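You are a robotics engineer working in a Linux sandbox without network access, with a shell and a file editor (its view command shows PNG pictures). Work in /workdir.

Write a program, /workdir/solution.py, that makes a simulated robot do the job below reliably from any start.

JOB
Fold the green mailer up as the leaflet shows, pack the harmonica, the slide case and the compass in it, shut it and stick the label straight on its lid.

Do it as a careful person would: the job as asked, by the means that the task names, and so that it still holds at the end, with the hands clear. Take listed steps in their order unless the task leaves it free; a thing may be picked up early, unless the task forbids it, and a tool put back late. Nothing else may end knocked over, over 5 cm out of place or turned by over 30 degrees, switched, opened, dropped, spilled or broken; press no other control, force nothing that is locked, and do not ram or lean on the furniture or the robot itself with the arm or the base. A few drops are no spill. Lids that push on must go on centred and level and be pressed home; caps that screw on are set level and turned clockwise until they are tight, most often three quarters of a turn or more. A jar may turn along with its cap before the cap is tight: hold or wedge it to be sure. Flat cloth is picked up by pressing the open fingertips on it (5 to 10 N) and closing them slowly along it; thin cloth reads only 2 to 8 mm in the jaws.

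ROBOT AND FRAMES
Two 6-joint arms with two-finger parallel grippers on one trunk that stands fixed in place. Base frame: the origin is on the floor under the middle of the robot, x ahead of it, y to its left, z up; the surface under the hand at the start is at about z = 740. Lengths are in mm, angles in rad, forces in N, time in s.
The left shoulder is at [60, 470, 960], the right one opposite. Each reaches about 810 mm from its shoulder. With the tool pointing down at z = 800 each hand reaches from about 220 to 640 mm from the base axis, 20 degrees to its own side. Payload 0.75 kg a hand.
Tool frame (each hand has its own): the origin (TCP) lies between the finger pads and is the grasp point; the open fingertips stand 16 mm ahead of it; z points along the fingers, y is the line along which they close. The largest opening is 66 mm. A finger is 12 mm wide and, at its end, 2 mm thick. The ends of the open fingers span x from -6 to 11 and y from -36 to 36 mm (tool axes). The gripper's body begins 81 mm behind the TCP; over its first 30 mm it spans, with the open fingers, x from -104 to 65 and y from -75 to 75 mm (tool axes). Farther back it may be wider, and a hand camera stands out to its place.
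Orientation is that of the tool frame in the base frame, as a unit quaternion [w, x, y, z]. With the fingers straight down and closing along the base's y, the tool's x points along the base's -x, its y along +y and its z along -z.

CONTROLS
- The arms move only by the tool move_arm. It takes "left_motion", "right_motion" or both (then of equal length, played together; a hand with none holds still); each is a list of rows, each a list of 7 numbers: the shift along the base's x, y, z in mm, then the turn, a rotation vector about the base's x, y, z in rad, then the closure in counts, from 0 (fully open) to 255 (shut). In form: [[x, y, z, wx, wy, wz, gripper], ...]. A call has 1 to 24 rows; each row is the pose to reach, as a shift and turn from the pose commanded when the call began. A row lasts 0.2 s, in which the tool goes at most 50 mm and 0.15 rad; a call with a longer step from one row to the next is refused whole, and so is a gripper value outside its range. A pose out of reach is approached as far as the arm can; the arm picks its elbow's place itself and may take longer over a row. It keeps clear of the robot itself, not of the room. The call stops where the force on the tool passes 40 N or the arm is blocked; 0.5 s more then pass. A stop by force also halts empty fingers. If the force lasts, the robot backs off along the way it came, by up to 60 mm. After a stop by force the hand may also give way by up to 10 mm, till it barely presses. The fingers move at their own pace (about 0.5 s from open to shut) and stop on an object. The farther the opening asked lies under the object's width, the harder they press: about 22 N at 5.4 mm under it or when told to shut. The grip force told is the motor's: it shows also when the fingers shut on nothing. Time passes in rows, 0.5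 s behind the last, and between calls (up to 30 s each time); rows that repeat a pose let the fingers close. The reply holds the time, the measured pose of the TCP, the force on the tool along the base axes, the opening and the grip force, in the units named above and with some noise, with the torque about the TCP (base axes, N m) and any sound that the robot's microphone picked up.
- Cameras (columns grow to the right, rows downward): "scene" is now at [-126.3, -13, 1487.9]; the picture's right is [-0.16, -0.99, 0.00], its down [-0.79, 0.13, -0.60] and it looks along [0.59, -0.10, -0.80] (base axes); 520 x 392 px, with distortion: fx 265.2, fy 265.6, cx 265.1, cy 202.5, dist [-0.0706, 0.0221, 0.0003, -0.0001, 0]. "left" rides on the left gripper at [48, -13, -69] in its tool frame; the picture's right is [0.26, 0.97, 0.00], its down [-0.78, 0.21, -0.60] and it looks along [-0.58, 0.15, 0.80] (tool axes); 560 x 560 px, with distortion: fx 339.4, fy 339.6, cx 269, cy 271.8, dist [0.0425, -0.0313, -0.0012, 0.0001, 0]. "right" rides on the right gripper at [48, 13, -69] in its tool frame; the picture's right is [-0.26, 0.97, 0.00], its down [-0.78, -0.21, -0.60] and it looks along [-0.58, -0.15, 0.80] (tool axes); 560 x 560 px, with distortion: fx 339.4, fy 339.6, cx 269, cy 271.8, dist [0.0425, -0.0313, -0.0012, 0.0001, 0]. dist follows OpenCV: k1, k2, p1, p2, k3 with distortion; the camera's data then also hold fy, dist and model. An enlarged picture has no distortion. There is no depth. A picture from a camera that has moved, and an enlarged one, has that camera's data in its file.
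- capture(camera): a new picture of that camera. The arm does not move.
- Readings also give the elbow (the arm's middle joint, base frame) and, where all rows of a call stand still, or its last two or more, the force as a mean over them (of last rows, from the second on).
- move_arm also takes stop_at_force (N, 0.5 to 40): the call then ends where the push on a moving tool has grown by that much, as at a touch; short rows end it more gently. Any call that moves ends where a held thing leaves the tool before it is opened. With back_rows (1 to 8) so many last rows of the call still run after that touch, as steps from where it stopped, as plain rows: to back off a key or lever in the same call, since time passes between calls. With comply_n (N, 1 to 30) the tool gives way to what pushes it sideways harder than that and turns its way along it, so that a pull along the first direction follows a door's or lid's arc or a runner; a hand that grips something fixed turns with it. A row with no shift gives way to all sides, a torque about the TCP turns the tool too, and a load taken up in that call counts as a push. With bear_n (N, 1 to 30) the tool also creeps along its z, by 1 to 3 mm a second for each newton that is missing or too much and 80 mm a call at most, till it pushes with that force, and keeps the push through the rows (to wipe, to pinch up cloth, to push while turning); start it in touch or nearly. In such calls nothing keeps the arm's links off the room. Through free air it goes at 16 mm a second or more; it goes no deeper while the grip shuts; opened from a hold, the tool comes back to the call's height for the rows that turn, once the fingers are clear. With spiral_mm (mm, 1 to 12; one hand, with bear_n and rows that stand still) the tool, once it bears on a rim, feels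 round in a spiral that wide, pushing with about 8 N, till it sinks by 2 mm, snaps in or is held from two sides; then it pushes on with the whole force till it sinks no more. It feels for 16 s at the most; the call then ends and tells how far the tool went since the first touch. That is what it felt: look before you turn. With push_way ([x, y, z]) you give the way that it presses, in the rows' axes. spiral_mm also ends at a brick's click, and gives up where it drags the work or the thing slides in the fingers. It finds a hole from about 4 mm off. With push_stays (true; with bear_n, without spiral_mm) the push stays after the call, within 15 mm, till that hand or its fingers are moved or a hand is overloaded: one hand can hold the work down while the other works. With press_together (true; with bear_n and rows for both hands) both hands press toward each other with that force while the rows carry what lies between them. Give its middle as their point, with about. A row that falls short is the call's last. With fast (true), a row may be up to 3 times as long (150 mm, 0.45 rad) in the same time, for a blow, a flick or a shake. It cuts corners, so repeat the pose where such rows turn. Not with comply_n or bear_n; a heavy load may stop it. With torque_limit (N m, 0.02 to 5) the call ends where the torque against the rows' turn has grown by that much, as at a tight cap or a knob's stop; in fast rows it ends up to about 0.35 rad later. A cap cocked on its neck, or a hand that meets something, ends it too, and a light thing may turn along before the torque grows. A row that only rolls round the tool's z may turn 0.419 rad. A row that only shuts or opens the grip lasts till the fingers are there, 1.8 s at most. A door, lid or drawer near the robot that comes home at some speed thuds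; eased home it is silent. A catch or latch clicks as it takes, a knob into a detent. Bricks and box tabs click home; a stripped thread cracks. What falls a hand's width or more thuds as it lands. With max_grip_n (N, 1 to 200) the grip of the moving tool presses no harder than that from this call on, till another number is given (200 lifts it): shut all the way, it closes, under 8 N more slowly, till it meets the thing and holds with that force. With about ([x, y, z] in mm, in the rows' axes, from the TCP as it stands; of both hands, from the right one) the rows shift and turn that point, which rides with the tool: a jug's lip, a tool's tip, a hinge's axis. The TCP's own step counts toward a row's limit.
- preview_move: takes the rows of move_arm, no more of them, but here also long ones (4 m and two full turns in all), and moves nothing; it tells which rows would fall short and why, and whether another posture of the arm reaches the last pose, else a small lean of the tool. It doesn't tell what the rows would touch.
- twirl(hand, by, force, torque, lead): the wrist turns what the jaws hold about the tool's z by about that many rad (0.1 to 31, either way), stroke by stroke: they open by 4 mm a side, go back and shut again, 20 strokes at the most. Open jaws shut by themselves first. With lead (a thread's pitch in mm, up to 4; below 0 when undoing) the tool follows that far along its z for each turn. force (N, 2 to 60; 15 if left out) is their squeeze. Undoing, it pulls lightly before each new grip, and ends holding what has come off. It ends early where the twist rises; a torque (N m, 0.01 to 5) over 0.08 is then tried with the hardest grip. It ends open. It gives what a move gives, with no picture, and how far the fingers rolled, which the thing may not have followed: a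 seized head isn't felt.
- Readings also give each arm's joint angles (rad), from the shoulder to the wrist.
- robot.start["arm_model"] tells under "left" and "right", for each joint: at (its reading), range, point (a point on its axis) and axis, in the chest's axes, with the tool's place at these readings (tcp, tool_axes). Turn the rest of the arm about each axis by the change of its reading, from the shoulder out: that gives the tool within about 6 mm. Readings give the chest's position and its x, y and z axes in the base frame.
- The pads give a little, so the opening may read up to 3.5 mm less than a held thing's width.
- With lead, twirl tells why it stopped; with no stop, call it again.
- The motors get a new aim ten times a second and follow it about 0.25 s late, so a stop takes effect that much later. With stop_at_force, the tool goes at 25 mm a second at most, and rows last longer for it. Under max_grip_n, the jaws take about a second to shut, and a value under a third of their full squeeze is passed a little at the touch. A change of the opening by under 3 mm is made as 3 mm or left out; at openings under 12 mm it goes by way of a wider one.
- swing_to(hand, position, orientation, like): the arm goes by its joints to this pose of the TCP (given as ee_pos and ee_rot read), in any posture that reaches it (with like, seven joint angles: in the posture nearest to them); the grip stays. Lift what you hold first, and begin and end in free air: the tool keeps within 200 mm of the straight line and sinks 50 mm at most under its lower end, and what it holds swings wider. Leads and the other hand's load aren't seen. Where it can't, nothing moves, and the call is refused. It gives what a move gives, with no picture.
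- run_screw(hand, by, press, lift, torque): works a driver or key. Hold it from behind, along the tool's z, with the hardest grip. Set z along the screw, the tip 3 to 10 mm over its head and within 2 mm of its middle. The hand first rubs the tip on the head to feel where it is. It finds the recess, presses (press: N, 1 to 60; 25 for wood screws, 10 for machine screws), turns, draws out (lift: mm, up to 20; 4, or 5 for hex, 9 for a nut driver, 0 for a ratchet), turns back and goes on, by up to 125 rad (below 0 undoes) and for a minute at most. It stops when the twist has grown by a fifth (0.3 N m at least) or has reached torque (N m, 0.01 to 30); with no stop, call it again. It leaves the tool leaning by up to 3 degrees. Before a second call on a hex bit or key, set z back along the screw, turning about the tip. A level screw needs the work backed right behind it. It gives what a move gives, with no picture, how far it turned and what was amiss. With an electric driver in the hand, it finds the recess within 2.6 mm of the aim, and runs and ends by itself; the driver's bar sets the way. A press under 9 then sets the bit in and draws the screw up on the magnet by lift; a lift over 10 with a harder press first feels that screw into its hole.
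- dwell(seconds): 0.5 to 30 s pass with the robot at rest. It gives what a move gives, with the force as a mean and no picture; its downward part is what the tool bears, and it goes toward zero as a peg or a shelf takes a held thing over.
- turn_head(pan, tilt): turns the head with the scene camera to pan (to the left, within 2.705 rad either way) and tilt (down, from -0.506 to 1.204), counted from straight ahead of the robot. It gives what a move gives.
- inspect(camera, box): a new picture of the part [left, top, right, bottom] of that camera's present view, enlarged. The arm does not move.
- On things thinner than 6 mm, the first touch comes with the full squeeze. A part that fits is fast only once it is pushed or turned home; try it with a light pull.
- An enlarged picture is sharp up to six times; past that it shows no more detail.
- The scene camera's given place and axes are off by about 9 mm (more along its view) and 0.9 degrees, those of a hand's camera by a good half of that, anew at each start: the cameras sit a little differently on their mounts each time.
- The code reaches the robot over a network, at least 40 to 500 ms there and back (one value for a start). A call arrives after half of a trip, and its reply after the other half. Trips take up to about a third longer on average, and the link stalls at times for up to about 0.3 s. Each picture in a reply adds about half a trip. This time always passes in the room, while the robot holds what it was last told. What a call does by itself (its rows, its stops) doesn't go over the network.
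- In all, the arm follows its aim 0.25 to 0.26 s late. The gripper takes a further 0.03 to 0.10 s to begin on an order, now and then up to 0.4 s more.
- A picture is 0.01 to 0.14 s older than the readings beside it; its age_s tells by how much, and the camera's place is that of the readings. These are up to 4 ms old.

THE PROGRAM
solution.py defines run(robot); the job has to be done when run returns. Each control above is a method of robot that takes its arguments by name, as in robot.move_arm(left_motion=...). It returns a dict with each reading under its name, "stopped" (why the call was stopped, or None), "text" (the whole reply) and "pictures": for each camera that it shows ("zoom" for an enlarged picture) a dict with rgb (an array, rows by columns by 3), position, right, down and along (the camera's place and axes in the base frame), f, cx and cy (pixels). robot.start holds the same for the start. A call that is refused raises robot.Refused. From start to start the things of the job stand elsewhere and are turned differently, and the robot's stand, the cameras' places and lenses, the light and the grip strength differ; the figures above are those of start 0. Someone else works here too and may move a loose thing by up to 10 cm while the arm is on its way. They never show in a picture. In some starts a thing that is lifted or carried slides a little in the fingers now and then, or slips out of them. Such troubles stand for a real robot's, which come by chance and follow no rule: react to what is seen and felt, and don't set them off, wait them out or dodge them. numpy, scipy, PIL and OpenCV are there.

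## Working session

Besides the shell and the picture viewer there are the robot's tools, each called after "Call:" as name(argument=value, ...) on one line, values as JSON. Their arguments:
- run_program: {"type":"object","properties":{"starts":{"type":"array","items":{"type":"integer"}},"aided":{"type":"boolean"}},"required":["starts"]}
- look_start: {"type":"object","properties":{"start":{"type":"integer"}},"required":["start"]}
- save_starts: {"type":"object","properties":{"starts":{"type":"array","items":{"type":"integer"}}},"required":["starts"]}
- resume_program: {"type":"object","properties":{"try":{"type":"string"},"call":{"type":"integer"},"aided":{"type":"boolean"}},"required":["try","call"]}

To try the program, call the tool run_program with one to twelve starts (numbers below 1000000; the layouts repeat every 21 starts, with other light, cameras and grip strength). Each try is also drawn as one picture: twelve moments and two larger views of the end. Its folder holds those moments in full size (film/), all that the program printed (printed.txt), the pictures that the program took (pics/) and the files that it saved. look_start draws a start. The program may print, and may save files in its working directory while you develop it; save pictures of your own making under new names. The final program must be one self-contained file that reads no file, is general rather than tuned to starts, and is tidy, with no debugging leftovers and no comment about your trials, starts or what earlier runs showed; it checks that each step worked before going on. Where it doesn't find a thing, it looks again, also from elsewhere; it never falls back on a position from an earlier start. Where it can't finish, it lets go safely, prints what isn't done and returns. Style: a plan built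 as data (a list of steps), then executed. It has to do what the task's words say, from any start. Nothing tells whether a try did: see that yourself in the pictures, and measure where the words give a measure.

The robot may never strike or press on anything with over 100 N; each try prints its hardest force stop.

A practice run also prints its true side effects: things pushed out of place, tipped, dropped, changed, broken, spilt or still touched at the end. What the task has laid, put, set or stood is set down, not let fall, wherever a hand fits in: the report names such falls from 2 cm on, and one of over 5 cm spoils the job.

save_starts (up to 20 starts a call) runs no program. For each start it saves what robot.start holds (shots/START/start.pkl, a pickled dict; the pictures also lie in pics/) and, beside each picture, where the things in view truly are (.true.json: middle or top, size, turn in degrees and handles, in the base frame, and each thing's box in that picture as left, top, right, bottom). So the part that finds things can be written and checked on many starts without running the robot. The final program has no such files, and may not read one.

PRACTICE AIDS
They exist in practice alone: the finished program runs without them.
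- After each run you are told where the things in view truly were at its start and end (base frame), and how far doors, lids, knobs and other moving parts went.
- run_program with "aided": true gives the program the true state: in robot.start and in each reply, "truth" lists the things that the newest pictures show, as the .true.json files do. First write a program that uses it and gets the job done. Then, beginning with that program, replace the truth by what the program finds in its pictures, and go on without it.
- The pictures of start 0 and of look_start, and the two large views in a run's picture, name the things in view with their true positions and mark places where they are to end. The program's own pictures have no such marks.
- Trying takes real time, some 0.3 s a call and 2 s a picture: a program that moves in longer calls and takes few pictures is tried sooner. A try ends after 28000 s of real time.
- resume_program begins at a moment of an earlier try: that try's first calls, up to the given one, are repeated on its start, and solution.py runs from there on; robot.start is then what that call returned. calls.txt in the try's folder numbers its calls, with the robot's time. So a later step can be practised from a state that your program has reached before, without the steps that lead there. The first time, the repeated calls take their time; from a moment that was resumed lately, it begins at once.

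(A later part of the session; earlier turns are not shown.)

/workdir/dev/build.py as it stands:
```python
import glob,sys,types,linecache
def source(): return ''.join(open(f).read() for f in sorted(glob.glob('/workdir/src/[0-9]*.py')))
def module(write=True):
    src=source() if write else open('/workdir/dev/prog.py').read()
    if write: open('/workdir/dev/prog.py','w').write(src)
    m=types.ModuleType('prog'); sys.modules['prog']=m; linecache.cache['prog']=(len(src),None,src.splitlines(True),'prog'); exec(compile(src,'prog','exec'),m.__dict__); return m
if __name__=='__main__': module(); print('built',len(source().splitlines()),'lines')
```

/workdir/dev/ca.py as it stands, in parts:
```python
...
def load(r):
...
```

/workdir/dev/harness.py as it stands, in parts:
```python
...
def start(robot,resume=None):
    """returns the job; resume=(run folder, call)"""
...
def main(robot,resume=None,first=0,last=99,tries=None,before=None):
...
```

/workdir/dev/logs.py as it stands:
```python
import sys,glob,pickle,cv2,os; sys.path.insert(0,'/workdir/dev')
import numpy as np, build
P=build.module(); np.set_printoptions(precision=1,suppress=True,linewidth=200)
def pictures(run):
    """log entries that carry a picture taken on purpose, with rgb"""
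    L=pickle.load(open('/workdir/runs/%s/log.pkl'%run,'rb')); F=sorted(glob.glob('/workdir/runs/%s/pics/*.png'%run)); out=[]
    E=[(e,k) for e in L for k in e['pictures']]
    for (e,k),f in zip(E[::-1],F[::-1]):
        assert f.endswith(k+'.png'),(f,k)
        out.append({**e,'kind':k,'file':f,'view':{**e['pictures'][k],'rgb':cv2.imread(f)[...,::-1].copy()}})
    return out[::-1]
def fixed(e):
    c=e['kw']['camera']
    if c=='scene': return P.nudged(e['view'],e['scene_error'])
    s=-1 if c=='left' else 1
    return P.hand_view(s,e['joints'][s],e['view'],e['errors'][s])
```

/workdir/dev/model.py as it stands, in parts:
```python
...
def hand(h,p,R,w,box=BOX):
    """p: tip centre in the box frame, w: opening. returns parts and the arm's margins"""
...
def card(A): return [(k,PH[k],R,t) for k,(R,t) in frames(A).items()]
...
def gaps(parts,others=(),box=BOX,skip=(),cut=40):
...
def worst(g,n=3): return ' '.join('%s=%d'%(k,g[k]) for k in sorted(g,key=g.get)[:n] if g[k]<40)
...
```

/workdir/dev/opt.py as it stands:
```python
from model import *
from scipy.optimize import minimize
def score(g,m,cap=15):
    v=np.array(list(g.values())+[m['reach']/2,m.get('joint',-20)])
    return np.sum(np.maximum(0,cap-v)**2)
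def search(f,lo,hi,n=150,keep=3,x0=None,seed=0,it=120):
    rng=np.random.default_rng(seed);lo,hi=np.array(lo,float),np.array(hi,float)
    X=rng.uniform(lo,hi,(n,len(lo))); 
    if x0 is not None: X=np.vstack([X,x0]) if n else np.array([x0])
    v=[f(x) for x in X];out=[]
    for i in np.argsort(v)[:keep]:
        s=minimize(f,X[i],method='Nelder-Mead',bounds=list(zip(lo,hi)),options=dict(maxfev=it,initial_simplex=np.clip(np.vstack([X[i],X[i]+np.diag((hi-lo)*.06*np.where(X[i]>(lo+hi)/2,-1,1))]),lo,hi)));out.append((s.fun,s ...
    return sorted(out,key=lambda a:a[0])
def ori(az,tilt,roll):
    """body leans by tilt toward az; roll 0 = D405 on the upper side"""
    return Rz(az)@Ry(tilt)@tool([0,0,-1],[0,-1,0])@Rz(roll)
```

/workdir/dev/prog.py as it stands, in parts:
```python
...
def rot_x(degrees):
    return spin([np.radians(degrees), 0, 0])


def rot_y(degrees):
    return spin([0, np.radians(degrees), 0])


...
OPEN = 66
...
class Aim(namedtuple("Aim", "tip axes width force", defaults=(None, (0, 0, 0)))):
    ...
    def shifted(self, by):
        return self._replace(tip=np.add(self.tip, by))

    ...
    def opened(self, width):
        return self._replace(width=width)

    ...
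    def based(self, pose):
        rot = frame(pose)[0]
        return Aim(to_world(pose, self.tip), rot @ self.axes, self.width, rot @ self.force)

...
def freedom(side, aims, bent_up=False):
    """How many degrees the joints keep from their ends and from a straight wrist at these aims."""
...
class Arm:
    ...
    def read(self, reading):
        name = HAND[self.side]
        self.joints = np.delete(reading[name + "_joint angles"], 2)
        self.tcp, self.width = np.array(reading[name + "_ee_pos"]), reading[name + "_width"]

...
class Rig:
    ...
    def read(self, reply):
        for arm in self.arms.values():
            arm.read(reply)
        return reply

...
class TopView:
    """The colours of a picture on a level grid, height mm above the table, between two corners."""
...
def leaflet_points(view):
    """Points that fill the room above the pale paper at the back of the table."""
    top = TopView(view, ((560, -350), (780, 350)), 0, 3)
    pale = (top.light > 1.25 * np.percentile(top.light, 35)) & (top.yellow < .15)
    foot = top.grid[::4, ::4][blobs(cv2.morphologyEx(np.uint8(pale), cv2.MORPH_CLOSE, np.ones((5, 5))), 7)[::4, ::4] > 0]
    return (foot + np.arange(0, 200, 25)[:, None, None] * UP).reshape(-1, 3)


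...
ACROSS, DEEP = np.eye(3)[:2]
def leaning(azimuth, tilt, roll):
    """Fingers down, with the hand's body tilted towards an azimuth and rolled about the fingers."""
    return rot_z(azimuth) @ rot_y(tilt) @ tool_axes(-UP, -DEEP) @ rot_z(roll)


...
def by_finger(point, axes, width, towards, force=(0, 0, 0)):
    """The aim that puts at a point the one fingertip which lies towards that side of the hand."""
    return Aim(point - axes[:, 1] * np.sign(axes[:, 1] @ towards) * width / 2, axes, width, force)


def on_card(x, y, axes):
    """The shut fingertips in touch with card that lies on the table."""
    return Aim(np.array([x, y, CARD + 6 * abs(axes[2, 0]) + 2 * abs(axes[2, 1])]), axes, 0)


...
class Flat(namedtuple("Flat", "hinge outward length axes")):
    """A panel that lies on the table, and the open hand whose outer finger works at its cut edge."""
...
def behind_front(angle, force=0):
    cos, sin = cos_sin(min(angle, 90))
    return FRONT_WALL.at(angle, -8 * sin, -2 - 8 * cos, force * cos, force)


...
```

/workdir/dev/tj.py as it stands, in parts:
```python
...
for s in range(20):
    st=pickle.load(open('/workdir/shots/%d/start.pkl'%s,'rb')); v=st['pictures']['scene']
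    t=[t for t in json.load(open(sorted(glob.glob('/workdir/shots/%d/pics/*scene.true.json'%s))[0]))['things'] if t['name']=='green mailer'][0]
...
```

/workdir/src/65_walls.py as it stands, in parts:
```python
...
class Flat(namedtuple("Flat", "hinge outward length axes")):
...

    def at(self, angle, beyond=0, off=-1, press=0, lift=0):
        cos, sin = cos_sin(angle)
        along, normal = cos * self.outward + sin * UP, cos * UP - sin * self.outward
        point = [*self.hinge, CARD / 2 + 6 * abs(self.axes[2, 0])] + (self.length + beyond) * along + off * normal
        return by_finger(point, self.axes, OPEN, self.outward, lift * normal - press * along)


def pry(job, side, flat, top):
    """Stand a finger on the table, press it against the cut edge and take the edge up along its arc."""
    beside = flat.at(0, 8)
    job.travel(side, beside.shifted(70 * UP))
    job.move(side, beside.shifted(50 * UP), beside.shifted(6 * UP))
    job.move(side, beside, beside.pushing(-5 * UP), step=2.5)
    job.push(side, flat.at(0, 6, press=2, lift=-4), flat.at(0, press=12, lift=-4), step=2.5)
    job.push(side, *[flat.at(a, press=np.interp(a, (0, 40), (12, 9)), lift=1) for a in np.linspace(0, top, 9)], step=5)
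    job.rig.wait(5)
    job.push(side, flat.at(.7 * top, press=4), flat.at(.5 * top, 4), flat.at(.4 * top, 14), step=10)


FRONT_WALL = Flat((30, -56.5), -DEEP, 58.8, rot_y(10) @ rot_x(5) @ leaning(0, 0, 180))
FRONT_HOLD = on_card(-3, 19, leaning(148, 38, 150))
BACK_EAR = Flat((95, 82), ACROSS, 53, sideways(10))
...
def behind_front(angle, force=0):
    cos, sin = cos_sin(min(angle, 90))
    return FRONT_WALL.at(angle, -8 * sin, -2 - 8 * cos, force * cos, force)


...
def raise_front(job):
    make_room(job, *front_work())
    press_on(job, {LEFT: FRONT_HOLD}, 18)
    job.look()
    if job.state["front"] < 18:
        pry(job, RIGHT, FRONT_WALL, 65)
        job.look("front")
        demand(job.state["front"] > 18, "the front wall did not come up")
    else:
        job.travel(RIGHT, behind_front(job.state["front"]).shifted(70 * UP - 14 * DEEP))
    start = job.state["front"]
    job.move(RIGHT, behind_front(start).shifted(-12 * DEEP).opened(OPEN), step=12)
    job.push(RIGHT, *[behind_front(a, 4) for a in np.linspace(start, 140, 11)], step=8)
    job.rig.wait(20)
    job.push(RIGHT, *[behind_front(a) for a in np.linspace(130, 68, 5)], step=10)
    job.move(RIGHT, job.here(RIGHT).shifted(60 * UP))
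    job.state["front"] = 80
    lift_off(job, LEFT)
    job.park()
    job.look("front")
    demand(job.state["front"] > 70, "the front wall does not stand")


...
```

```bash
cd /workdir && grep -v inspect $(ls -d runs/073*)/trace.txt | cut -c1-200
```

```text
81 110 press_on:1129  |l [-3 18 13] e[-0.2 -1.3  0.6] f[-5 -5  2] w0/19 
82 112 press_on:1130  |l [-3 18  6] e[ 0.4 -0.8 -0.9] f[ 8  8 23] w0/18 
83 LOOK 377,1,-90.5 d[ 0.1  0.6 -0.4] lr=0/0+-1 
87 120   |r [ 33 -93   9] e[ 2.3 -2.5 -1.6] f[-2  0  2] w66/0 
88 122   |r [ 33 -94   4] e[ 2.5 -3.4 -0.1] f[ 4  0 14] w66/0 
89 124   |l [-3 17  6] e[-0.3 -2.  -1.1] f[ 4 20 24] w0/19 |r [ 33 -81   4] e[ 2.4  1.2 -0.4] f[  9 -22  11] w66/1 
90 125   |l [-3 17  6] e[-0.3 -2.2 -1.1] f[ 3 20 25] w0/19 |r [ 33 -81   4] e[2.5 1.4 0.1] f[  4 -20  -2] w66/0 
91 PEEK 5 10 12 a=0 x=378 y=2 yaw=-91
92 126   |l [-3 17  6] e[-0.3 -2.4 -1.1] f[ 4 21 25] w0/18 |r [ 33 -81   5] e[ 2.6  1.5 -3.4] f[ -2 -16  -5] w66/0 
93 PEEK 5 10 12 a=4 x=378 y=2 yaw=-91
94 128   |l [-3 17  5] e[-0.5 -2.5 -1.2] f[ 5 21 24] w0/19 |r [ 33 -81  10] e[ 2.4  1.4 -2.5] f[ -4 -15  -6] w66/1 
95 PEEK 5 10 12 a=8 F=6 x=378 y=2 yaw=-91
96 130   |l [-4 14  6] e[-1.  -4.7 -0.9] f[ 0 14 26] w0/19 |r [ 42 -53  22] e[11.5 28.   3.1] f[ 0  0 -3] w66/0 
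97 PEEK 5 10 12 a=14 x=377 y=2 yaw=-90
98 132   |l [-4 13  6] e[-1.  -6.1 -1. ] f[-4 -7 12] w0/19 |r [ 31 -89  20] e[ 0.2  1.8 -0.6] f[-7  4 -3] w66/0 
99 LOOK 374,2,-89.9 d[0.8 0.2 0.2] lr=0/0+-1 
100 135   |r [ 32 -91  11] e[ 2.1 -0.1 -2.3] f[-1  1  2] w66/0 
101 136   |r [ 32 -92   8] e[ 2.4 -0.7  0.5] f[ 5 -1 13] w65/0 
102 138   |l [-3 16  5] e[-1.1 -5.1 -1.2] f[ 5 21 27] w0/18 |r [ 32 -80   8] e[2.4 2.7 0.4] f[  9 -19   7] w66/0 
103 140   |l [-3 16  5] e[-1.2 -5.1 -1.3] f[ 5 20 27] w0/18 |r [ 32 -80   8] e[2.2 3.  0.7] f[  9 -22  -5] w66/1 
104 PEEK 12 0 12 a=0 x=377 y=2 yaw=-90
105 141   |l [-3 16  5] e[-1.2 -5.2 -1.2] f[ 3 18 27] w0/18 |r [ 32 -80   8] e[ 2.3  3.1 -2.9] f[  0 -18  -5] w66/0 
106 PEEK 12 0 12 a=4 x=377 y=2 yaw=-90
107 143   |l [-3 16  5] e[-1.2 -5.1 -1.2] f[ 1 15 24] w0/18 |r [ 32 -80  11] e[ 2.4  2.7 -4.8] f[ -2 -18  -6] w66/1 
108 PEEK 12 0 12 a=8 F=4 x=377 y=2 yaw=-90
109 145   |l [-3 16  5] e[-1.2 -5.1 -1.2] f[-1 16 26] w0/19 |r [ 32 -79  16] e[ 2.4  2.1 -5.6] f[  2 -19  -4] w66/0 
110 PEEK 12 0 12 a=14 F=9 x=377 y=2 yaw=-90
111 146   |l [-3 16  5] e[-1.1 -5.1 -1.2] f[-2 12 25] w0/19 |r [ 33 -78  23] e[ 3.1  1.1 -6.5] f[  0 -16  -5] w66/0 
112 PEEK 12 0 12 a=22 F=16 x=377 y=2 yaw=-90
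113 149   |l [-3 15  6] e[-1.2 -6.  -0.8] f[ 0 -5  9] w0/19 |r [ 32 -90  32] e[ 2.4 -1.6 -1. ] f[-6  3 -5] w66/0 
114 LOOK 377,1,-88.3 d[ 0.9  0.3 -0.2] lr=0/0+-1 
115 151   |r [ 35 -90  12] e[ 5.5  1.4 -0.8] f[-2  0  1] w66/0 
116 153   |r [ 36 -90   8] e[6.  1.1 0.4] f[11 -4 16] w66/0 
117 155   |l [-4 13  5] e[-1.7 -5.8 -1.2] f[-3 21 28] w0/19 |r [ 34 -80   7] e[4.  2.6 0.1] f[ 12 -29  12] w66/0 
118 156   |l [-4 12  6] e[-1.7 -6.1 -1.1] f[-3 21 28] w0/19 |r [ 34 -80   8] e[4.  2.9 0.6] f[ 11 -31  -2] w66/1 
119 PEEK 12 0 18 a=0 F=2 x=379 y=2 yaw=-88
120 158   |l [-4 12  6] e[-1.6 -6.3 -1. ] f[-5 18 28] w0/19 |r [ 34 -80   8] e[ 4.2  3.1 -3. ] f[  3 -25  -4] w66/1 
121 PEEK 12 0 18 a=4 F=3 x=380 y=2 yaw=-88
122 160   |l [-4 12  5] e[-1.2 -6.8 -1.3] f[-4 18 28] w0/19 |r [ 35 -80  11] e[ 4.7  3.  -4. ] f[  1 -23  -5] w66/1 
123 PEEK 12 0 18 a=8 F=6 x=380 y=2 yaw=-88
124 162   |l [-3 11  5] e[-0.9 -7.1 -1.3] f[-1 26 30] w0/18 |r [ 35 -78  18] e[ 5.   3.4 -3.7] f[  2 -24  -3] w66/1 
125 PEEK 12 0 18 a=14 F=12 x=380 y=2 yaw=-88
126 163   |l [-3 11  5] e[-0.9 -7.3 -1.2] f[-6 17 28] w0/19 |r [ 35 -76  25] e[ 5.1  2.8 -4.3] f[  2 -24  -1] w66/1 
127 PEEK 12 0 18 a=22 F=20 x=380 y=2 yaw=-88
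128 166   |l [-5 15  6] e[-2.2 -3.9 -0.7] f[-4 -8  8] w0/19 |r [ 32 -88  32] e[ 2.   0.5 -1.6] f[-1  3 -3] w66/0 
129 LOOK 390,3,-85.7 d[0.7 0.5 0.4] F=0/5 lr=0/0+-1 
```

```bash
cd /workdir && cat dev/model.py | cut -c1-200; sed -n '306,480p' dev/steps.py | cut -c1-230
```

```text
from geo import *
import cv2
from scipy.spatial import ConvexHull
TH=1.4
def mir(p,s): return [(s*x,y) for x,y in p]
PANELS={'base':(None,None,None,[(-98,-56.5),(98,-56.5),(98,56.5),(-98,56.5)]),
 'F':('base',(0,-56.5),(0,-1),[(-96,-56.5),(96,-56.5),(96,-115.3),(-96,-115.3)]),
 'B':('base',(0,56.5),(0,1),[(-96,56.5),(96,56.5),(96,115),(-96,115)]),
 'L':('B',(0,115),(0,1),[(-88,115),(88,115),(88,224.5),(-88,224.5)]),
 'T':('L',(0,224.5),(0,1),[(83,224.5),(83,254),(76,271),(59,278),(-59,278),(-76,271),(-83,254),(-83,224.5)])}
for c,s in (('r',1),('l',-1)):
    ear=[(95,60.5),(148,61),(148,97.8),(122.5,111.8),(95,113.8)]
    PANELS[c+'fe']=('F',(s*95,0),(s,0),[(s*x,-y) for x,y in ear]); PANELS[c+'be']=('B',(s*95,0),(s,0),mir(ear,s))
    PANELS[c+'o']=('base',(s*98.2,0),(s,0),mir([(98.2,-58),(156.2,-58),(156.2,58),(98.2,58)],s))
    PANELS[c+'t']=(c+'o',(s*156.2,0),(s,0),mir([(156.2,-54),(163,-54),(163,54),(156.2,54)],s))
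    PANELS[c+'i']=(c+'t',(s*163,0),(s,0),mir([(163,-54),(220.5,-51),(220.5,51),(163,54)],s))
    PANELS[c+'w']=('L',(s*87,0),(s,0),mir([(87,118),(96,118.5),(105,123.5),(115,133.5),(126,147.5),(137,164),(137,201.5),(87,219)],s))
def frames(A):
    T={'base':(np.eye(3),np.zeros(3))}
    for k,(par,pt,out,_) in PANELS.items():
        if par is None: continue
        a=A.get(k,A.get(k[1:],0) if k[0] in 'rl' else 0)
        r=rv(np.cross([*out,0],[0,0,1])*np.radians(a)); c=np.array([*pt,TH]); R,t=T[par]
        T[k]=(R@r,R@(c-r@c)+t)
    return T
def on(A,k,x,y,dz=0):
    R,t=frames(A)[k]; return R@[x,y,TH+dz]+t
class Hull:
    def __init__(s,V,step=7):
        s.V=np.array(V,float); h=ConvexHull(s.V); s.eq=np.unique(h.equations.round(5),axis=0)
        s.faces=[];E=set()
        for e in s.eq:
            i=np.nonzero(abs(s.V@e[:3]+e[3])<.05)[0]; c=s.V[i].mean(0); u=unit(s.V[i[0]]-c); v=np.cross(e[:3],u)
            i=i[np.argsort(np.arctan2((s.V[i]-c)@v,(s.V[i]-c)@u))]; s.faces.append(i)
            E|={tuple(sorted((a,b))) for a,b in zip(i,np.roll(i,1))}
        s.P=np.vstack([np.linspace(s.V[a],s.V[b],int(np.linalg.norm(s.V[a]-s.V[b])/step)+2) for a,b in E])
        s.c=s.V.mean(0); s.r=np.linalg.norm(s.V-s.c,axis=1).max()
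    def d(s,X): return (X@s.eq[:,:3].T+s.eq[:,3]).max(1)
def boxv(x,y,z): return [(a,b,c) for a in x for b in y for c in z]
def octa(c,r): return [np.array(c)+r*np.array(v) for v in boxv((-1,1),(-.5,.5),(-.5,.5))+boxv((-.5,.5),(-1,1),(-.5,.5))+boxv((-.5,.5),(-.5,.5),(-1,1))]
PH={k:Hull([(x,y,z) for x,y in v[3] for z in (0,2*TH)]) for k,v in PANELS.items()}
def finger(s): return Hull(boxv((-3.5,8.5),(0,2*s),(16,))+boxv((-28,28),(8*s,26*s),(-54,))+boxv((-20,20),(8*s,26*s),(-81,)),5)
PARTS={'f+':finger(1),'f-':finger(-1),'rail':Hull(boxv((-22,20),(-75,75),(-105,-81))),'body':Hull(boxv((-28,28),(-35,35),(-225,-105)),12),
 'd405':Hull(boxv((-125,-68),(-21,21),(-142,-92))),'brk':Hull(boxv((-68,-25),(-15,15),(-135,-110))),'cam':Hull(octa((0,0,0),15)),'arm':Hull(boxv((-28,28),(-30,30),(0,300)),15)}
TIP=np.array([2.5,0,16.])
def toW(box): return rv([0,0,box[2]]),np.array([box[0],box[1],740.])
BOX=(365,0,-np.pi/2)
def hand(h,p,R,w,box=BOX):
    """p: tip centre in the box frame, w: opening. returns parts and the arm's margins"""
    o=np.asarray(p,float)-R@TIP; out=[]
    for k,H in PARTS.items():
        if k=='arm': continue
        d={'f+':[0,w/2,0],'f-':[0,-w/2,0],'cam':[49,-13 if h=='left' else 13,-78]}.get(k,[0,0,0])
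        out.append((h[0]+':'+k,H,R,o+R@d))
    Rb,tb=toW(box); q,d=ik(h,Rb@o+tb,Rb@R); m={'reach':595-d}
    if q is not None:
        q=q[0]; m['joint']=np.degrees(np.minimum(q-LO,HI-q).min()); m['q']=np.degrees(q)
        _,_,P,_=fk(h,q,True); wr=Rb.T@(P[4]-tb); el=Rb.T@(P[2]-tb)
        out.append((h[0]+':arm',PARTS['arm'],tool(el-wr,np.cross(el-wr,[0,0,1])),wr))
    return out,m
def card(A): return [(k,PH[k],R,t) for k,(R,t) in frames(A).items()]
def dist(a,b,cut=40):
    _,H,R,t=a;_,G,S,u=b
    if np.linalg.norm(R@H.c+t-S@G.c-u)>H.r+G.r+cut: return cut
    return min(cut,G.d((H.P@R.T+t-u)@S).min(),H.d((G.P@S.T+u-t)@R).min())
def gaps(parts,others=(),box=BOX,skip=(),cut=40):
    out={}; Rb,tb=toW(box)
    for a in parts:
        X=a[1].P@a[2].T+a[3]; Xw=X@Rb.T+tb
        if a[0][2]!='f': out[a[0]+'/table']=X[:,2].min()
        out[a[0]+'/robot']=np.maximum(Xw[:,0]-180,Xw[:,2]-885).min()
        for b in others:
            k=a[0]+'/'+b[0]
            if not any(s in k for s in skip): out[k]=dist(a,b,cut)
    return out
def worst(g,n=3): return ' '.join('%s=%d'%(k,g[k]) for k in sorted(g,key=g.get)[:n] if g[k]<40)
def render(objs,az=-90,el=45,size=(400,330),scale=.85,centre=(0,20,60),title=''):
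    a,e=np.radians([az,el]); v=np.array([np.cos(a)*np.cos(e),np.sin(a)*np.cos(e),np.sin(e)]); r=np.array([-np.sin(a),np.cos(a),0]); u=np.cross(v,r)
    W,Hh=size; im=np.full((Hh,W,3),235,np.uint8); Z=np.full((Hh,W),-1e9); gx,gy=np.meshgrid(np.arange(W),np.arange(Hh))
    for name,H,R,t in objs:
        V=H.V@R.T+t-centre; S=np.c_[W/2+V@r*scale,Hh/2-V@u*scale]
        col=np.array((70,170,60) if ':' not in name else (200,120,90) if name[0]=='l' else (90,110,210))
        for f,eq in zip(H.faces,H.eq):
            n=R@eq[:3]
            if n@v<1e-3: continue
            m=np.zeros((Hh,W),np.uint8); cv2.fillConvexPoly(m,np.int32(S[f].round()),1); cv2.polylines(m,[np.int32(S[f].round())],True,2)
            z=(n@V[f[0]]-(n@r)*(gx-W/2)/scale-(n@u)*(Hh/2-gy)/scale)/(n@v); z=np.clip(z,(V[f]@v).min(),(V[f]@v).max())
            k=(m>0)&(z>Z); Z[k]=z[k]; im[k]=col*(.55+.45*abs(n@unit([.3,-.5,.8]))); im[k&(m==2)]=col*.35
    cv2.putText(im,title,(3,12),0,.4,(0,0,0),1); return im
def grid(ims,cols,out='/workdir/pics/a.png'):
    ims=ims+[ims[0]*0]*(-len(ims)%cols);cv2.imwrite(out,np.vstack([np.hstack(ims[i:i+cols]) for i in range(0,len(ims),cols)]))
def ln(az,tilt,yaxis):
    a,t,y=np.radians([az,tilt,yaxis])
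    return tool(-np.array([np.cos(a)*np.sin(t),np.sin(a)*np.sin(t),np.cos(t)]),[np.cos(y),np.sin(y),0])
    mv(g,h,O(60,60,55,-3,0,0,25,20),O(42,42,55,-5,0,0,25,20),O(36,30,55,-20,0,0,25,20),v=14); peek(g,'off')
def both(g,ways,**kw): return g.go({h:[wp(g,*w) for w in way] for h,way in ways.items()},**kw)
def SA(s,z,lam,w,F=(0,0,0),x=101): return U(s,x,z,lam,w,F,y=14,outer=True)
def straddle(g,s):
    h,o=hands(s); I=(-2,0,0)
    def P(x,z,lam,w,F=I): return U(s,x,z,lam,w,F,y=14)
    fly(g,h,*P(225,130,54,0)[:2]); sync(g)
    mv(g,h,P(220,110,54,64,(0,0,0)),P(205,68,54,64,(0,0,0)),v=20)
    mv2(g,h,P(165,70,55,66),P(135,78,56,66),P(105,82,57,66),v=9); peek(g,'b')
    mv2(g,h,SA(s,27,60,66,I),v=6); peek(g,'c')
    mv2(g,h,SA(s,25,62,52,I),SA(s,23,62,38,I),SA(s,23,62,38,(-2,0,-8)),v=4); peek(g,'d'); say(g,'',h)
def SB(s,th,F=0,dn=3.5,d=46,y=-12):
    t=np.radians(th); e=np.array([-np.cos(t),0,-np.sin(t)]); n=np.array([-np.sin(t),0,np.cos(t)])
    return side(s,np.array([92,y,61.5])+d*e+dn*n,Rx(8)@spat((1,0),-29,1),0,-F*n)
def tuck(g,s):
    h,o=hands(s)
    fly(g,o,*SB(s,0,dn=70)[:2]); peek(g); sync(g)
    mv(g,o,SB(s,0,dn=20),SB(s,10),v=15); mv(g,o,SB(s,30,1),SB(s,45,2),SB(s,60,2),v=6); peek(g,'60'); say(g,'',o,h)
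    both(g,{o:[SB(s,68,4),SB(s,80,10),SB(s,90,14)],h:[SA(s,24,62,42,(-4,0,0)),SA(s,24,62,44,(-9,0,0)),SA(s,24,62,44,(-13,0,0))]},v=3); peek(g,'90'); say(g,'',o,h)
    for F in (6,12,18,24,30):
        r=both(g,{o:[SB(s,90,7)],h:[SA(s,23,62,38,(-7,0,-F))]},v=3,hold=1); say(g,'press %d'%F,o,h); peek(g)
        if 'click' in r['text']: break
def SA(s,z,lam,w,F=(0,0,0),x=101): return U(s,x,z,lam,w,F,y=0,outer=True)
def straddle(g,s):
    h,o=hands(s); I=(-2,0,0)
    def P(x,z,lam,w,F=I): return U(s,x,z,lam,w,F,y=0)
    fly(g,h,*P(225,130,54,0)[:2]); sync(g)
    mv(g,h,P(220,110,54,64,(0,0,0)),P(205,68,54,64,(0,0,0)),v=20)
    mv2(g,h,P(165,70,55,66),P(135,78,56,66),P(105,82,57,66),v=9); peek(g,'b')
    mv2(g,h,SA(s,27,60,66,I),v=6); peek(g,'c')
    mv2(g,h,SA(s,25,60,52,I),SA(s,23,60,42,I),v=4); peek(g,'d'); wait(g,8)
    mv2(g,h,SA(s,40,60,42,I),SA(s,54,60,22,I),v=4); peek(g,'e'); say(g,'',h)
    clamp(g,s)
def clamp(g,s):
    h,o=hands(s)
    mv2(g,h,SA(s,58,60,13,(-4,0,0)),SA(s,55,60,10,(-4,0,-10)),v=4); peek(g,'f'); say(g,'',h)
def SB(s,th,F=0,dn=3.5,d=46,y=0,down=0):
    t=np.radians(th); e=np.array([-np.cos(t),0,-np.sin(t)]); n=np.array([-np.sin(t),0,np.cos(t)])
    c=[np.interp(th,(40,90),(96,92)),y,np.interp(th,(40,90),(65,62))]
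    return side(s,np.array(c)+d*e+dn*n,Rx(12)@spat((1,0),-29,1),0,-F*n-Z*down)
def tuck(g,s):
    h,o=hands(s)
    fly(g,o,*SB(s,0,dn=70)[:2]); peek(g); sync(g)
    mv(g,o,SB(s,-10,dn=20),SB(s,0),v=15); mv(g,o,SB(s,15,1),SB(s,30,1),SB(s,45,2),v=6); peek(g,'45'); say(g,'',o,h)
    for th,F in ((60,3),(75,5),(90,8)):
        both(g,{o:[SB(s,th,F)],h:[SA(s,53,60,10,(-3-F*.8,0,-10))]},v=3); peek(g,str(th)); say(g,'',o,h)
    for F in (16,22,28,33):
        r=both(g,{o:[SB(s,90,8,d=48,down=6)],h:[SA(s,51,60,10,(-9,0,-F))]},v=3,hold=1); say(g,'press %d'%F,o,h); peek(g)
        if 'click' in r['text']: break
def WP(s,a,e=34,dn=-4,d=(0,0,0),F=0):
    az=-16+32*(150-a)/160; n=frames({'B':90,'rw':a})['rw'][0][:,2]
    return side(s,on({'B':90,'rw':a},'rw',87+e,160,dn)+d,ori(az,55,0),0,F*n-F*.5*frames({'B':90,'rw':a})['rw'][0][:,0]*(a<60))
def wing(g,s,top=150):
    h=hands(s)[0]
    fly(g,h,*WP(s,-10,45,-14,(110,-20,60))[:2]); mv(g,h,WP(s,-10,45,-14,(40,0,30)),WP(s,-10,36,-14),v=25)
    for k in range(3):
        mv2(g,h,*[WP(s,a,F=3) for a in np.linspace(k*top/3,(k+1)*top/3,4)],v=9); peek(g,'wing'); say(g,'',h)
    wait(g,16)
    mv(g,h,*[WP(s,a) for a in np.linspace(top,90,4)],WP(s,80,34,-14),WP(s,80,34,-14,(55,0,40)),v=14); peek(g,'wing done')
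def margin(g,h,p,R):
    q,d=ik(h,p-R@TIP,R)
    return -99 if q is None else min(np.degrees(np.minimum(q[0]-LO,HI-q[0]).min()),(595-d)/2)
def pack(g,name,p,R0,tilt,tilt0,width,turns):
    h='right'; g.zoom('scene',[270,110,470,260]); t=g.T[name]; c=np.array([*t['centre'][:2],748+6.]); Rp=Rx(tilt)@R0
    Rs=[Rz(t['yaw']+a)@Rx(tilt0)@R0 for a in turns]; R=max(Rs,key=lambda R:min(margin(g,h,c+Z*z,R) for z in (0,90)))
    g.swing(h,c+Z*110,R); g.go({h:[(c+Z*80,R,0),(c+Z*30,R,0)]},v=25); g.settle([h]); g.go({h:(c,R,0)},v=10); g.settle([h])
    g.go({h:(c,R,255)},hold=3,max_grip_n=12); say(g,'pick',h)
    g.go({h:(c+Z*130,R,255)},v=25); p=np.array(p,float); up=-Rp[:,2]
    fly(g,h,p+up*125+[230,0,20],Rp); mv(g,h,(p+up*125,Rp),v=40); mv(g,h,(p+up*15,Rp),v=15); g.settle([h]); peek(g); mv(g,h,(p,Rp),v=5); say(g,'down',h)
    mv(g,h,(p,Rp,width+6),hold=2); mv(g,h,(p+up*125,Rp),v=20); mv(g,h,(p+up*125+[230,0,20],Rp),v=40); peek(g); print(name,B(g,g.T[name]['centre']),g.T[name]['yaw'],g.T[name]['tilt'])
RH=tool([0,0,-1],[0,-1,0]); RC=spat((1,0),0,1)
def packall(g):
    pack(g,'harmonica',(0,30,16),RH,30,0,27,(0,180))
    pack(g,'slide case',(-30,-12,10),RC,10,10,54,(0,90,180,270))
    pack(g,'compass',(34,-12,10),RC,10,10,50,range(0,360,30))
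RT=Rx(12)@spat((1,0),0,1)
def hold2(g,h,xy=(0,-6),F=22):
    s=-SIDE[h]; R=side(s,Z,RT)[1]; p=np.r_[xy,4]
    mv(g,h,(p+[0,-45,130],R,66),(p+[0,-2,10],R),v=25); mv(g,h,(p,R),(p,R,66,-Z*F),v=3)
def unhold2(g,h):
    s=-SIDE[h]; p,R=here(g,h); mv(g,h,(p,R),(p+[0,-45,130],R),(np.array([s*250,-70,170]),R),v=35)
def enter2(g,h):
    s=-SIDE[h]; R=side(s,Z,RT)[1]; fly(g,h,(s*270,-70,170),R)
def FP(ph,w,L=0,r=14,F=0):
    Rw,t=frames({'B':90,'L':L,'T':ph})['T']
    return (Rw@[0,224.5+r,1.4]+t,Rw@Rx(-90)@RH,w,-Z*F)
def flap(g,top=112):
    h='right'; p,R,*_=FP(0,40)
    fly(g,h,(270,-40,270),R); mv(g,h,(p+Z*75,R,40),v=40); mv(g,h,FP(0,40),v=15); g.settle([h]); peek(g,'over')
    mv(g,h,FP(0,0),hold=4,max_grip_n=22); say(g,'pinch',h); mv(g,h,FP(0,0,F=6))
    for k in range(3): mv(g,h,*[FP(a,0,F=6) for a in np.linspace(k*top/3,(k+1)*top/3,4)],v=6,w=.06); peek(g,'flap'); say(g,'',h)
    wait(g,16); mv(g,h,*[FP(a,0,F=4) for a in np.linspace(top,70,5)],FP(68,0),v=6,w=.08); mv(g,h,FP(68,24),hold=1)
    mv(g,h,FP(68,24,r=70),v=20); peek(g,'flap done')
def VH(L,ph,a=25,r=28,gap=0,tilt=None,w=None,F=0):
    A={'B':90,'L':L,'T':ph}; b=on(A,'L',0,224.5-a,-1.4-gap); f=on(A,'T',0,224.5+r,-1.4)
    if tilt is None: tilt=np.degrees(np.arctan2(b[2]-f[2],b[1]-f[1])); w=np.linalg.norm(b-f)
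    R=Rx(tilt)@RH; u=Rx(tilt)@[0,1,0]
    return (b-u*w/2,R,w,R[:,2]*F)
def pin(g,s,F=10):
    h=hands(s)[0]
    fly(g,h,*SA(s,150,60,10,x=230)[:2]); mv(g,h,SA(s,80,60,10,x=125),SA(s,60,60,10,x=104),v=20); g.settle([h]); mv(g,h,SA(s,55,60,10,x=99),SA(s,52,60,10,(0,0,-F),x=99),v=3); say(g,'pin',h)
def shut(g):
    h='right'; p,R,*_=VH(0,60,gap=6,tilt=0,w=66)
    mv(g,h,(p+[0,-60,110],R,66),(p+Z*80,R,66),v=30); mv(g,h,(p,R),v=15)
    mv(g,h,*[VH(L,60,tilt=0,w=66) for L in np.linspace(0,40,5)],v=8); peek(g,'40'); say(g,'',h)
    mv(g,h,VH(44,62,r=36),VH(46,80,r=32,F=2),v=5); peek(g,'80'); say(g,'',h)
    mv(g,h,VH(48,100,r=30,F=3),VH(50,115,F=3),v=4); peek(g,'115'); say(g,'',h)
    mv(g,h,VH(60,115,F=3),VH(70,112,F=3),v=4); peek(g,'in'); say(g,'',h)
    mv(g,h,VH(73,105,tilt=35,w=55),VH(76,100,tilt=10,w=66),v=5); peek(g,'76'); say(g,'',h)
    mv(g,h,VH(90,90,tilt=10,w=66),VH(90,90,tilt=10,w=66,F=10),v=4); peek(g,'shut'); say(g,'',h); wait(g,15)
    shift(g,h,Z*70,v=10); peek(g,'free'); wait(g,10); peek(g)
def shut(g):
    h='right'
    def G(L,ph,D,**kw): return (*VH(L,ph,**kw)[:3],-Z*D)
    p,R,*_=G(0,60,0,a=-45,gap=3,tilt=0,w=38)
    mv(g,h,(p+[0,-60,30],R,38),(p+Z*20,R,38),v=30); mv(g,h,(p,R),v=15); g.settle([h])
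    mv(g,h,G(2,60,2,a=-20,gap=3,tilt=0,w=38),G(5,60,5,a=0,gap=3,tilt=0,w=42),v=6); peek(g,'level'); say(g,'',h)
    mv(g,h,G(10,60,8,a=20,gap=2,tilt=0,w=42),v=6); peek(g,'down'); say(g,'',h)
    mv(g,h,G(13,118,9,a=22,r=34),v=3); peek(g,'grip'); say(g,'',h)
    for Ls in ((20,28),(36,44),(52,60),(68,)):
        mv(g,h,*[G(L,118,np.interp(L,(13,50),(9,5)),a=22,r=34) for L in Ls],v=6,w=.06); peek(g,str(Ls[-1])); say(g,'',h)
    mv(g,h,G(71,105,4,tilt=35,w=55,a=22),G(74,100,4,tilt=10,w=66,a=22),v=5); peek(g,'74'); say(g,'',h)
    mv(g,h,G(90,90,4,tilt=10,w=66,a=22),G(90,90,12,tilt=10,w=66,a=22),v=4); peek(g,'shut'); say(g,'',h); wait(g,15)
    shift(g,h,Z*70,v=10); peek(g,'free'); wait(g,10); peek(g)
def LP(y,z,w,th=58,az=-12,F=(0,0,0),grip=None,x=0):
    a=np.radians(az); R=Rx(-th)@tool([np.sin(a),np.cos(a),0],[0,0,1])
    return (np.array([x,y,z])+R[:,1]*w/2,R,w if grip is None else grip,F)
def lsay(g,tag):
    g.cap('left'); t=g.T['label']; print(g.n,tag,B(g,t['centre']),t['yaw'],t['tilt'],t['size'],t['foot_top_z'],'| w%.0f/%.0f e%s'%(g.r['left_width'],g.r['left_grasp_force'],BR(g).T@g.err('left')))
def takelabel(g):
    h='left'; t=g.T['label']; box=g.box; g.box=np.r_[t['centre'][:2],np.radians(t['yaw'])]+g.shift
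    fly(g,h,*LP(-55,150,50)[:2]); mv(g,h,LP(-55,120,50),LP(-52,62,50),v=20); g.settle([h]); lsay(g,'before')
    mv(g,h,LP(-32,62,50),v=5); lsay(g,'under'); mv(g,h,LP(-30,71,50),LP(-27,78,46),v=4); lsay(g,'lifted'); g.look(W(g,0,0,75),110)
    mv(g,h,LP(-27,78,20),LP(-27,78,0),v=3,hold=4,max_grip_n=20); lsay(g,'shut')
    mv(g,h,LP(-32,100,0),v=5); lsay(g,'peel'); mv(g,h,LP(-32,150,0),v=6); lsay(g,'up'); g.look(W(g,0,0,110),130)
    g.box=box
def movebox(g,pose):
    h='right'; R=spat((1,0),0,-1)@np.eye(3); R=Ry(0)@RH; R=Ry(20)@RH
    mv(g,h,((60,0,160),R,66),((2,0,70),R),v=30); mv(g,h,((0,0,60),R),((0,0,60),R,66,(0,0,-14)),v=3); carry(g,h,pose,(0,0,-14))
    mv(g,h,((0,0,60),R),((2,0,75),R),((130,20,150),R),v=25); peek(g,'moved'); sync(g)
RP=Ry(42)@RH
def dab(g,h,x,y,F=6,w=0,R=RP):
    mv(g,h,((x+3,y,72),R,w),((x,y,62),R,w),v=8); mv(g,h,((x,y,61),R,w,(0,0,-F)),((x,y,61),R,w,(0,0,-F)),v=3,hold=2); mv(g,h,((x+3,y,72),R,w),v=8)
def laylabel(g,az=-12):
    h='left'; th=42; d=65.5; top=58.5
    def P(a,dz=0,slack=0,w=0,dy=0): return LP(38-(d-slack)*np.cos(np.radians(a))+dy,top+(d-slack)*np.sin(np.radians(a))+dz,w,th,az)
    fly(g,h,*P(th,70)[:2]); mv(g,h,P(th,12),v=12); g.settle([h]); lsay(g,'over'); g.look(W(g,0,0,70),130)
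    mv(g,h,P(th,-2),v=4); lsay(g,'touch'); mv(g,h,P(34),P(26,0,.5),v=4); lsay(g,'26'); mv(g,h,P(18,0,1),P(9,0,1.5),v=4); lsay(g,'9'); g.look(W(g,0,0,70),130)
    mv(g,'right',((60,40,110),RP,0),v=25)
    for y in (32,16): dab(g,'right',0,y)
    lsay(g,'dabbed'); mv(g,'right',((3,16,62),RP,0),((0,12,61),RP,0,(0,0,-6)),v=4)
    mv(g,h,P(9,0,1.5,14),v=3,hold=2); lsay(g,'open'); mv(g,h,P(9,0,1.5,14,-10),v=2); lsay(g,'-10'); mv(g,h,P(9,0,1.5,14,-30),v=3); lsay(g,'-30'); mv(g,h,P(9,60,1.5,14,-50),v=15); g.look(W(g,0,0,70),130)
    park(g,h)
    for y in (0,-12,-24,-33): dab(g,'right',0,y)
    mv(g,'right',((160,0,150),RP),v=30); peek(g); g.look(W(g,0,0,60),100); print(g.T['label'])
```

```bash
cd /workdir && cat > dev/gap.py <<'EOF'
import sys; sys.path.insert(0,'/workdir/dev')
import numpy as np, build, model as M
P=build.module(); np.set_printoptions(precision=1,suppress=True,linewidth=200)
def parts(side,aim,box=M.BOX): return M.hand(P.HAND[side],aim.tip,aim.axes,aim.width or 0,box)[0]
def gap(aims,folds=None,box=M.BOX,skip=(),n=3):
    ps={s:parts(s,a,box) for s,a in aims.items()}; out={}
    for s in ps: out.update(M.gaps(ps[s],(ps[-s] if s==1 and -s in ps else [])+(M.card(folds) if folds is not None else []),box,skip))
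    return M.worst(out,n)+' free '+' '.join('%d'%max(P.freedom(s,[a.based(box)],b) for b in (False,True)) for s,a in aims.items())
EOF
cat > dev/t6.py <<'EOF'
from gap import *
for x,hx,hy in ((30,-3,19),(20,10,19),(20,20,25),(-20,-20,25),(20,20,35)):
  for tilt in (0,):
    F=P.Flat((x,-56.5),-P.DEEP,58.8,P.rot_y(tilt)@P.rot_x(12)@P.leaning(0,0,180)); P.FRONT_WALL=F
    H=P.on_card(hx,hy,P.leaning(148,38,150))
    print(x,hx,hy,tilt)
    for a,aim in ((0,F.at(0,8)),(40,F.at(40)),(65,F.at(65)),(90,P.behind_front(90)),(140,P.behind_front(140))):
        print('   ',a,gap({1:aim,-1:H},{'F':a},(375,0,-np.pi/2),skip=('f+/base','f-/base','r:f+/F','r:f-/F')))
EOF
python3 dev/t6.py
```

```text
30 -3 19 0
    0 r:rail/robot=5 l:d405/li=12 l:d405/lo=14 free 9 13
    40 l:d405/li=12 l:d405/lo=14 l:d405/lt=14 free 11 13
    65 l:d405/li=12 l:d405/lo=14 l:d405/lt=14 free 14 13
    90 l:d405/li=12 l:d405/lo=14 l:d405/lt=14 free 17 13
    140 r:f+/l:cam=4 l:d405/li=12 l:d405/lo=14 free 21 13
20 10 19 0
    0 r:rail/robot=5 l:d405/lbe=11 l:d405/lo=12 free 9 11
    40 l:d405/lbe=11 l:d405/lo=12 l:d405/lt=12 free 11 11
    65 l:d405/lbe=11 l:d405/lo=12 l:d405/lt=12 free 14 11
    90 l:d405/lbe=11 l:d405/lo=12 l:d405/lt=12 free 17 11
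    140 r:f+/l:cam=-5 r:cam/l:rail=2 r:cam/l:body=5 free 21 11
20 20 25 0
    0 r:rail/robot=5 l:d405/lbe=12 l:f-/B=13 free 9 9
    40 l:d405/lbe=12 l:f-/B=13 l:d405/lo=14 free 11 9
    65 l:d405/lbe=12 l:f-/B=13 l:d405/lo=14 free 14 9
    90 l:d405/lbe=12 l:f-/B=13 l:d405/lo=14 free 17 9
    140 r:cam/l:rail=-4 r:f+/l:cam=0 r:f+/l:f-=0 free 21 9
-20 -20 25 0
    0 r:rail/robot=5 l:f-/B=13 l:d405/li=15 free 8 14
    40 l:f-/B=13 l:d405/li=15 l:d405/table=17 free 11 14
    65 l:f-/B=13 l:d405/li=15 l:d405/table=17 free 13 14
    90 l:f-/B=13 r:f+/l:f+=14 r:cam/l:rail=14 free 16 14
    140 r:cam/l:rail=-4 r:f+/l:cam=0 r:f+/l:f-=0 free 15 14
20 20 35 0
    0 r:rail/robot=5 l:f-/B=9 l:d405/lbe=12 free 9 7
    40 l:f-/B=9 l:d405/lbe=12 l:d405/lo=16 free 11 7
    65 l:f-/B=9 l:d405/lbe=12 l:d405/lo=16 free 14 7
    90 l:f-/B=9 l:d405/lbe=12 l:d405/lo=16 free 17 7
    140 r:cam/l:rail=-5 r:f+/l:f+=1 r:f+/l:f-=6 free 21 7
```

```bash
cd /workdir && ls shots; cat > dev/t7.py <<'EOF'
from logs import *
import json
ims=[]
for d in sorted(glob.glob('/workdir/shots/*'),key=lambda s:int(s.split('/')[-1])):
    S=pickle.load(open(d+'/start.pkl','rb')); v=S['pictures']['scene']
    L=P.leaflet_points(v); F=L[L[:,2]==740]
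    top=P.TopView(v,((450,-400),(800,400)),0,2.5)
    im=np.uint8(np.clip(top.light,0,255)); im=cv2.cvtColor(im,cv2.COLOR_GRAY2BGR)
    for p in F: cv2.circle(im,(int((p[0]-450)/2.5),int((p[1]+400)/2.5)),0,(0,0,255))
    for x in (600,650,700): cv2.line(im,(int((x-450)/2.5),0),(int((x-450)/2.5),20),(0,255,255))
    cv2.putText(im,d.split('/')[-1],(2,12),0,.5,(0,255,255)); ims.append(im)
    print(d.split('/')[-1], F[:,0].min(initial=999), F[:,1].min(initial=999),F[:,1].max(initial=-999),end=' ; ')
cv2.imwrite('/workdir/pics/a.png',np.vstack([np.hstack(ims[:10]),np.hstack(ims[10:20])]))
EOF
python3 dev/t7.py
```

```text
0
1
10
11
12
13
14
15
16
17
18
19
2
3
4
5
6
7
8
9
0 560.0 -350.0 346.0 ; 1 560.0 -350.0 346.0 ; 2 764.0 -242.0 -134.0 ; 3 716.0 -350.0 -170.0 ; 4 680.0 -230.0 94.0 ; 5 560.0 -350.0 346.0 ; 6 999.0 999.0 -999.0 ; 7 560.0 -350.0 346.0 ; 8 560.0 -350.0 346.0 ; 9 728.0 -194.0 94.0 ; 10 560.0 -62.0 -38.0 ; 11 560.0 -350.0 346.0 ; 12 692.0 -314.0 -134.0 ; 13 656.0 -218.0 214.0 ; 14 999.0 999.0 -999.0 ; 15 668.0 -146.0 286.0 ; 16 740.0 202.0 226.0 ; 17 560.0 -350.0 346.0 ; 18 692.0 -302.0 118.0 ; 19 560.0 -350.0 346.0 ; 
```

View /workdir/pics/a.png

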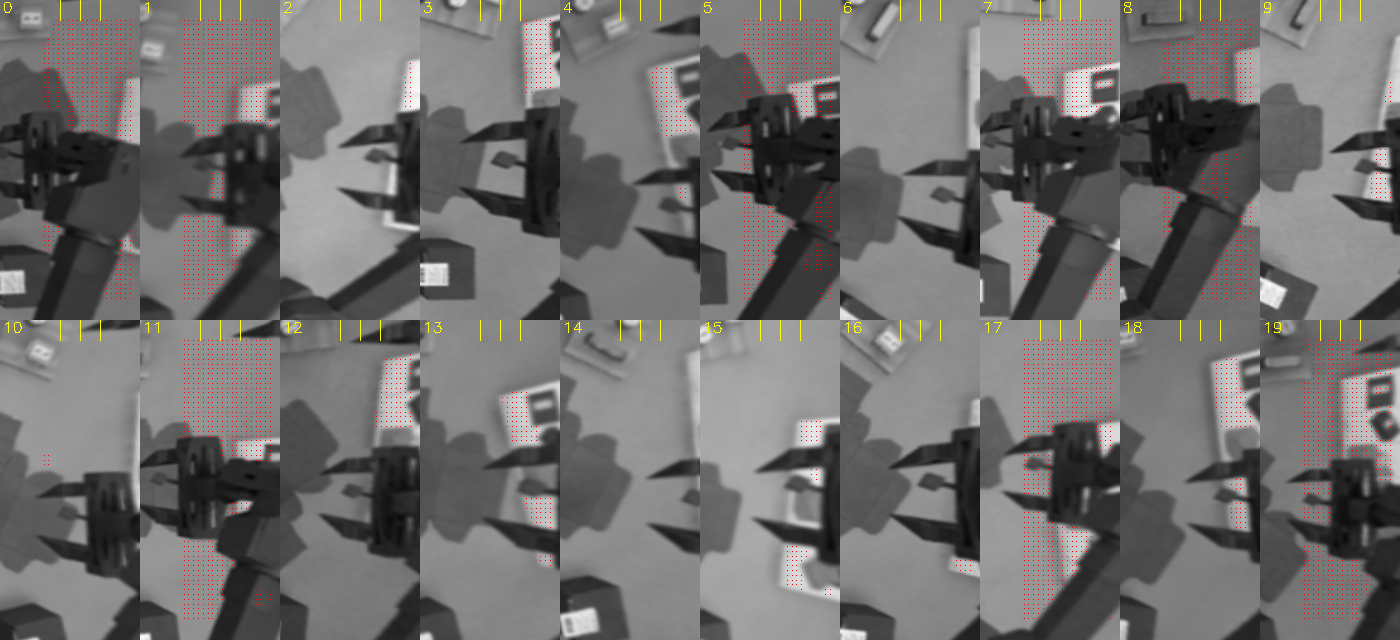

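```bash
cd /workdir && python3 - <<'EOF'
p='src/65_walls.py'; s=open(p).read()
s=s.replace("def at(self, angle, beyond=0, off=-1, press=0, lift=0):","def at(self, angle, beyond=0, off=-1, press=0, lift=0, width=OPEN):")
s=s.replace("return by_finger(point, self.axes, OPEN, self.outward","return by_finger(point, self.axes, width, self.outward")
s=s.replace("(12, 9)), lift=1) for a in","(13, 10)), lift=2) for a in").replace("flat.at(0, press=12, lift=-4)","flat.at(0, press=13, lift=-4)")
s=s.replace("Flat((30, -56.5), -DEEP, 58.8, rot_y(10) @ rot_x(5) @ leaning(0, 0, 180))","Flat((20, -56.5), -DEEP, 58.8, rot_x(12) @ leaning(0, 0, 180))")
s=s.replace("on_card(-3, 19, leaning(148, 38, 150))","on_card(10, 19, leaning(148, 38, 150))")
s=s.replace("-2 - 8 * cos, force * cos, force)","-2 - 8 * cos, force * cos, force, np.interp(angle, (50, 120), (OPEN, 20)))")
s=s.replace("behind_front(start).shifted(-12 * DEEP).opened(OPEN)","behind_front(start).shifted(-12 * DEEP)")
open(p,'w').write(s)
EOF
python3 dev/build.py
cat > solution.py <<'EOF'
import sys; sys.path.insert(0,'/workdir/dev')
from harness import *
def run(robot): main(robot,tries=1)
EOF
```

```text
built 1435 lines
```

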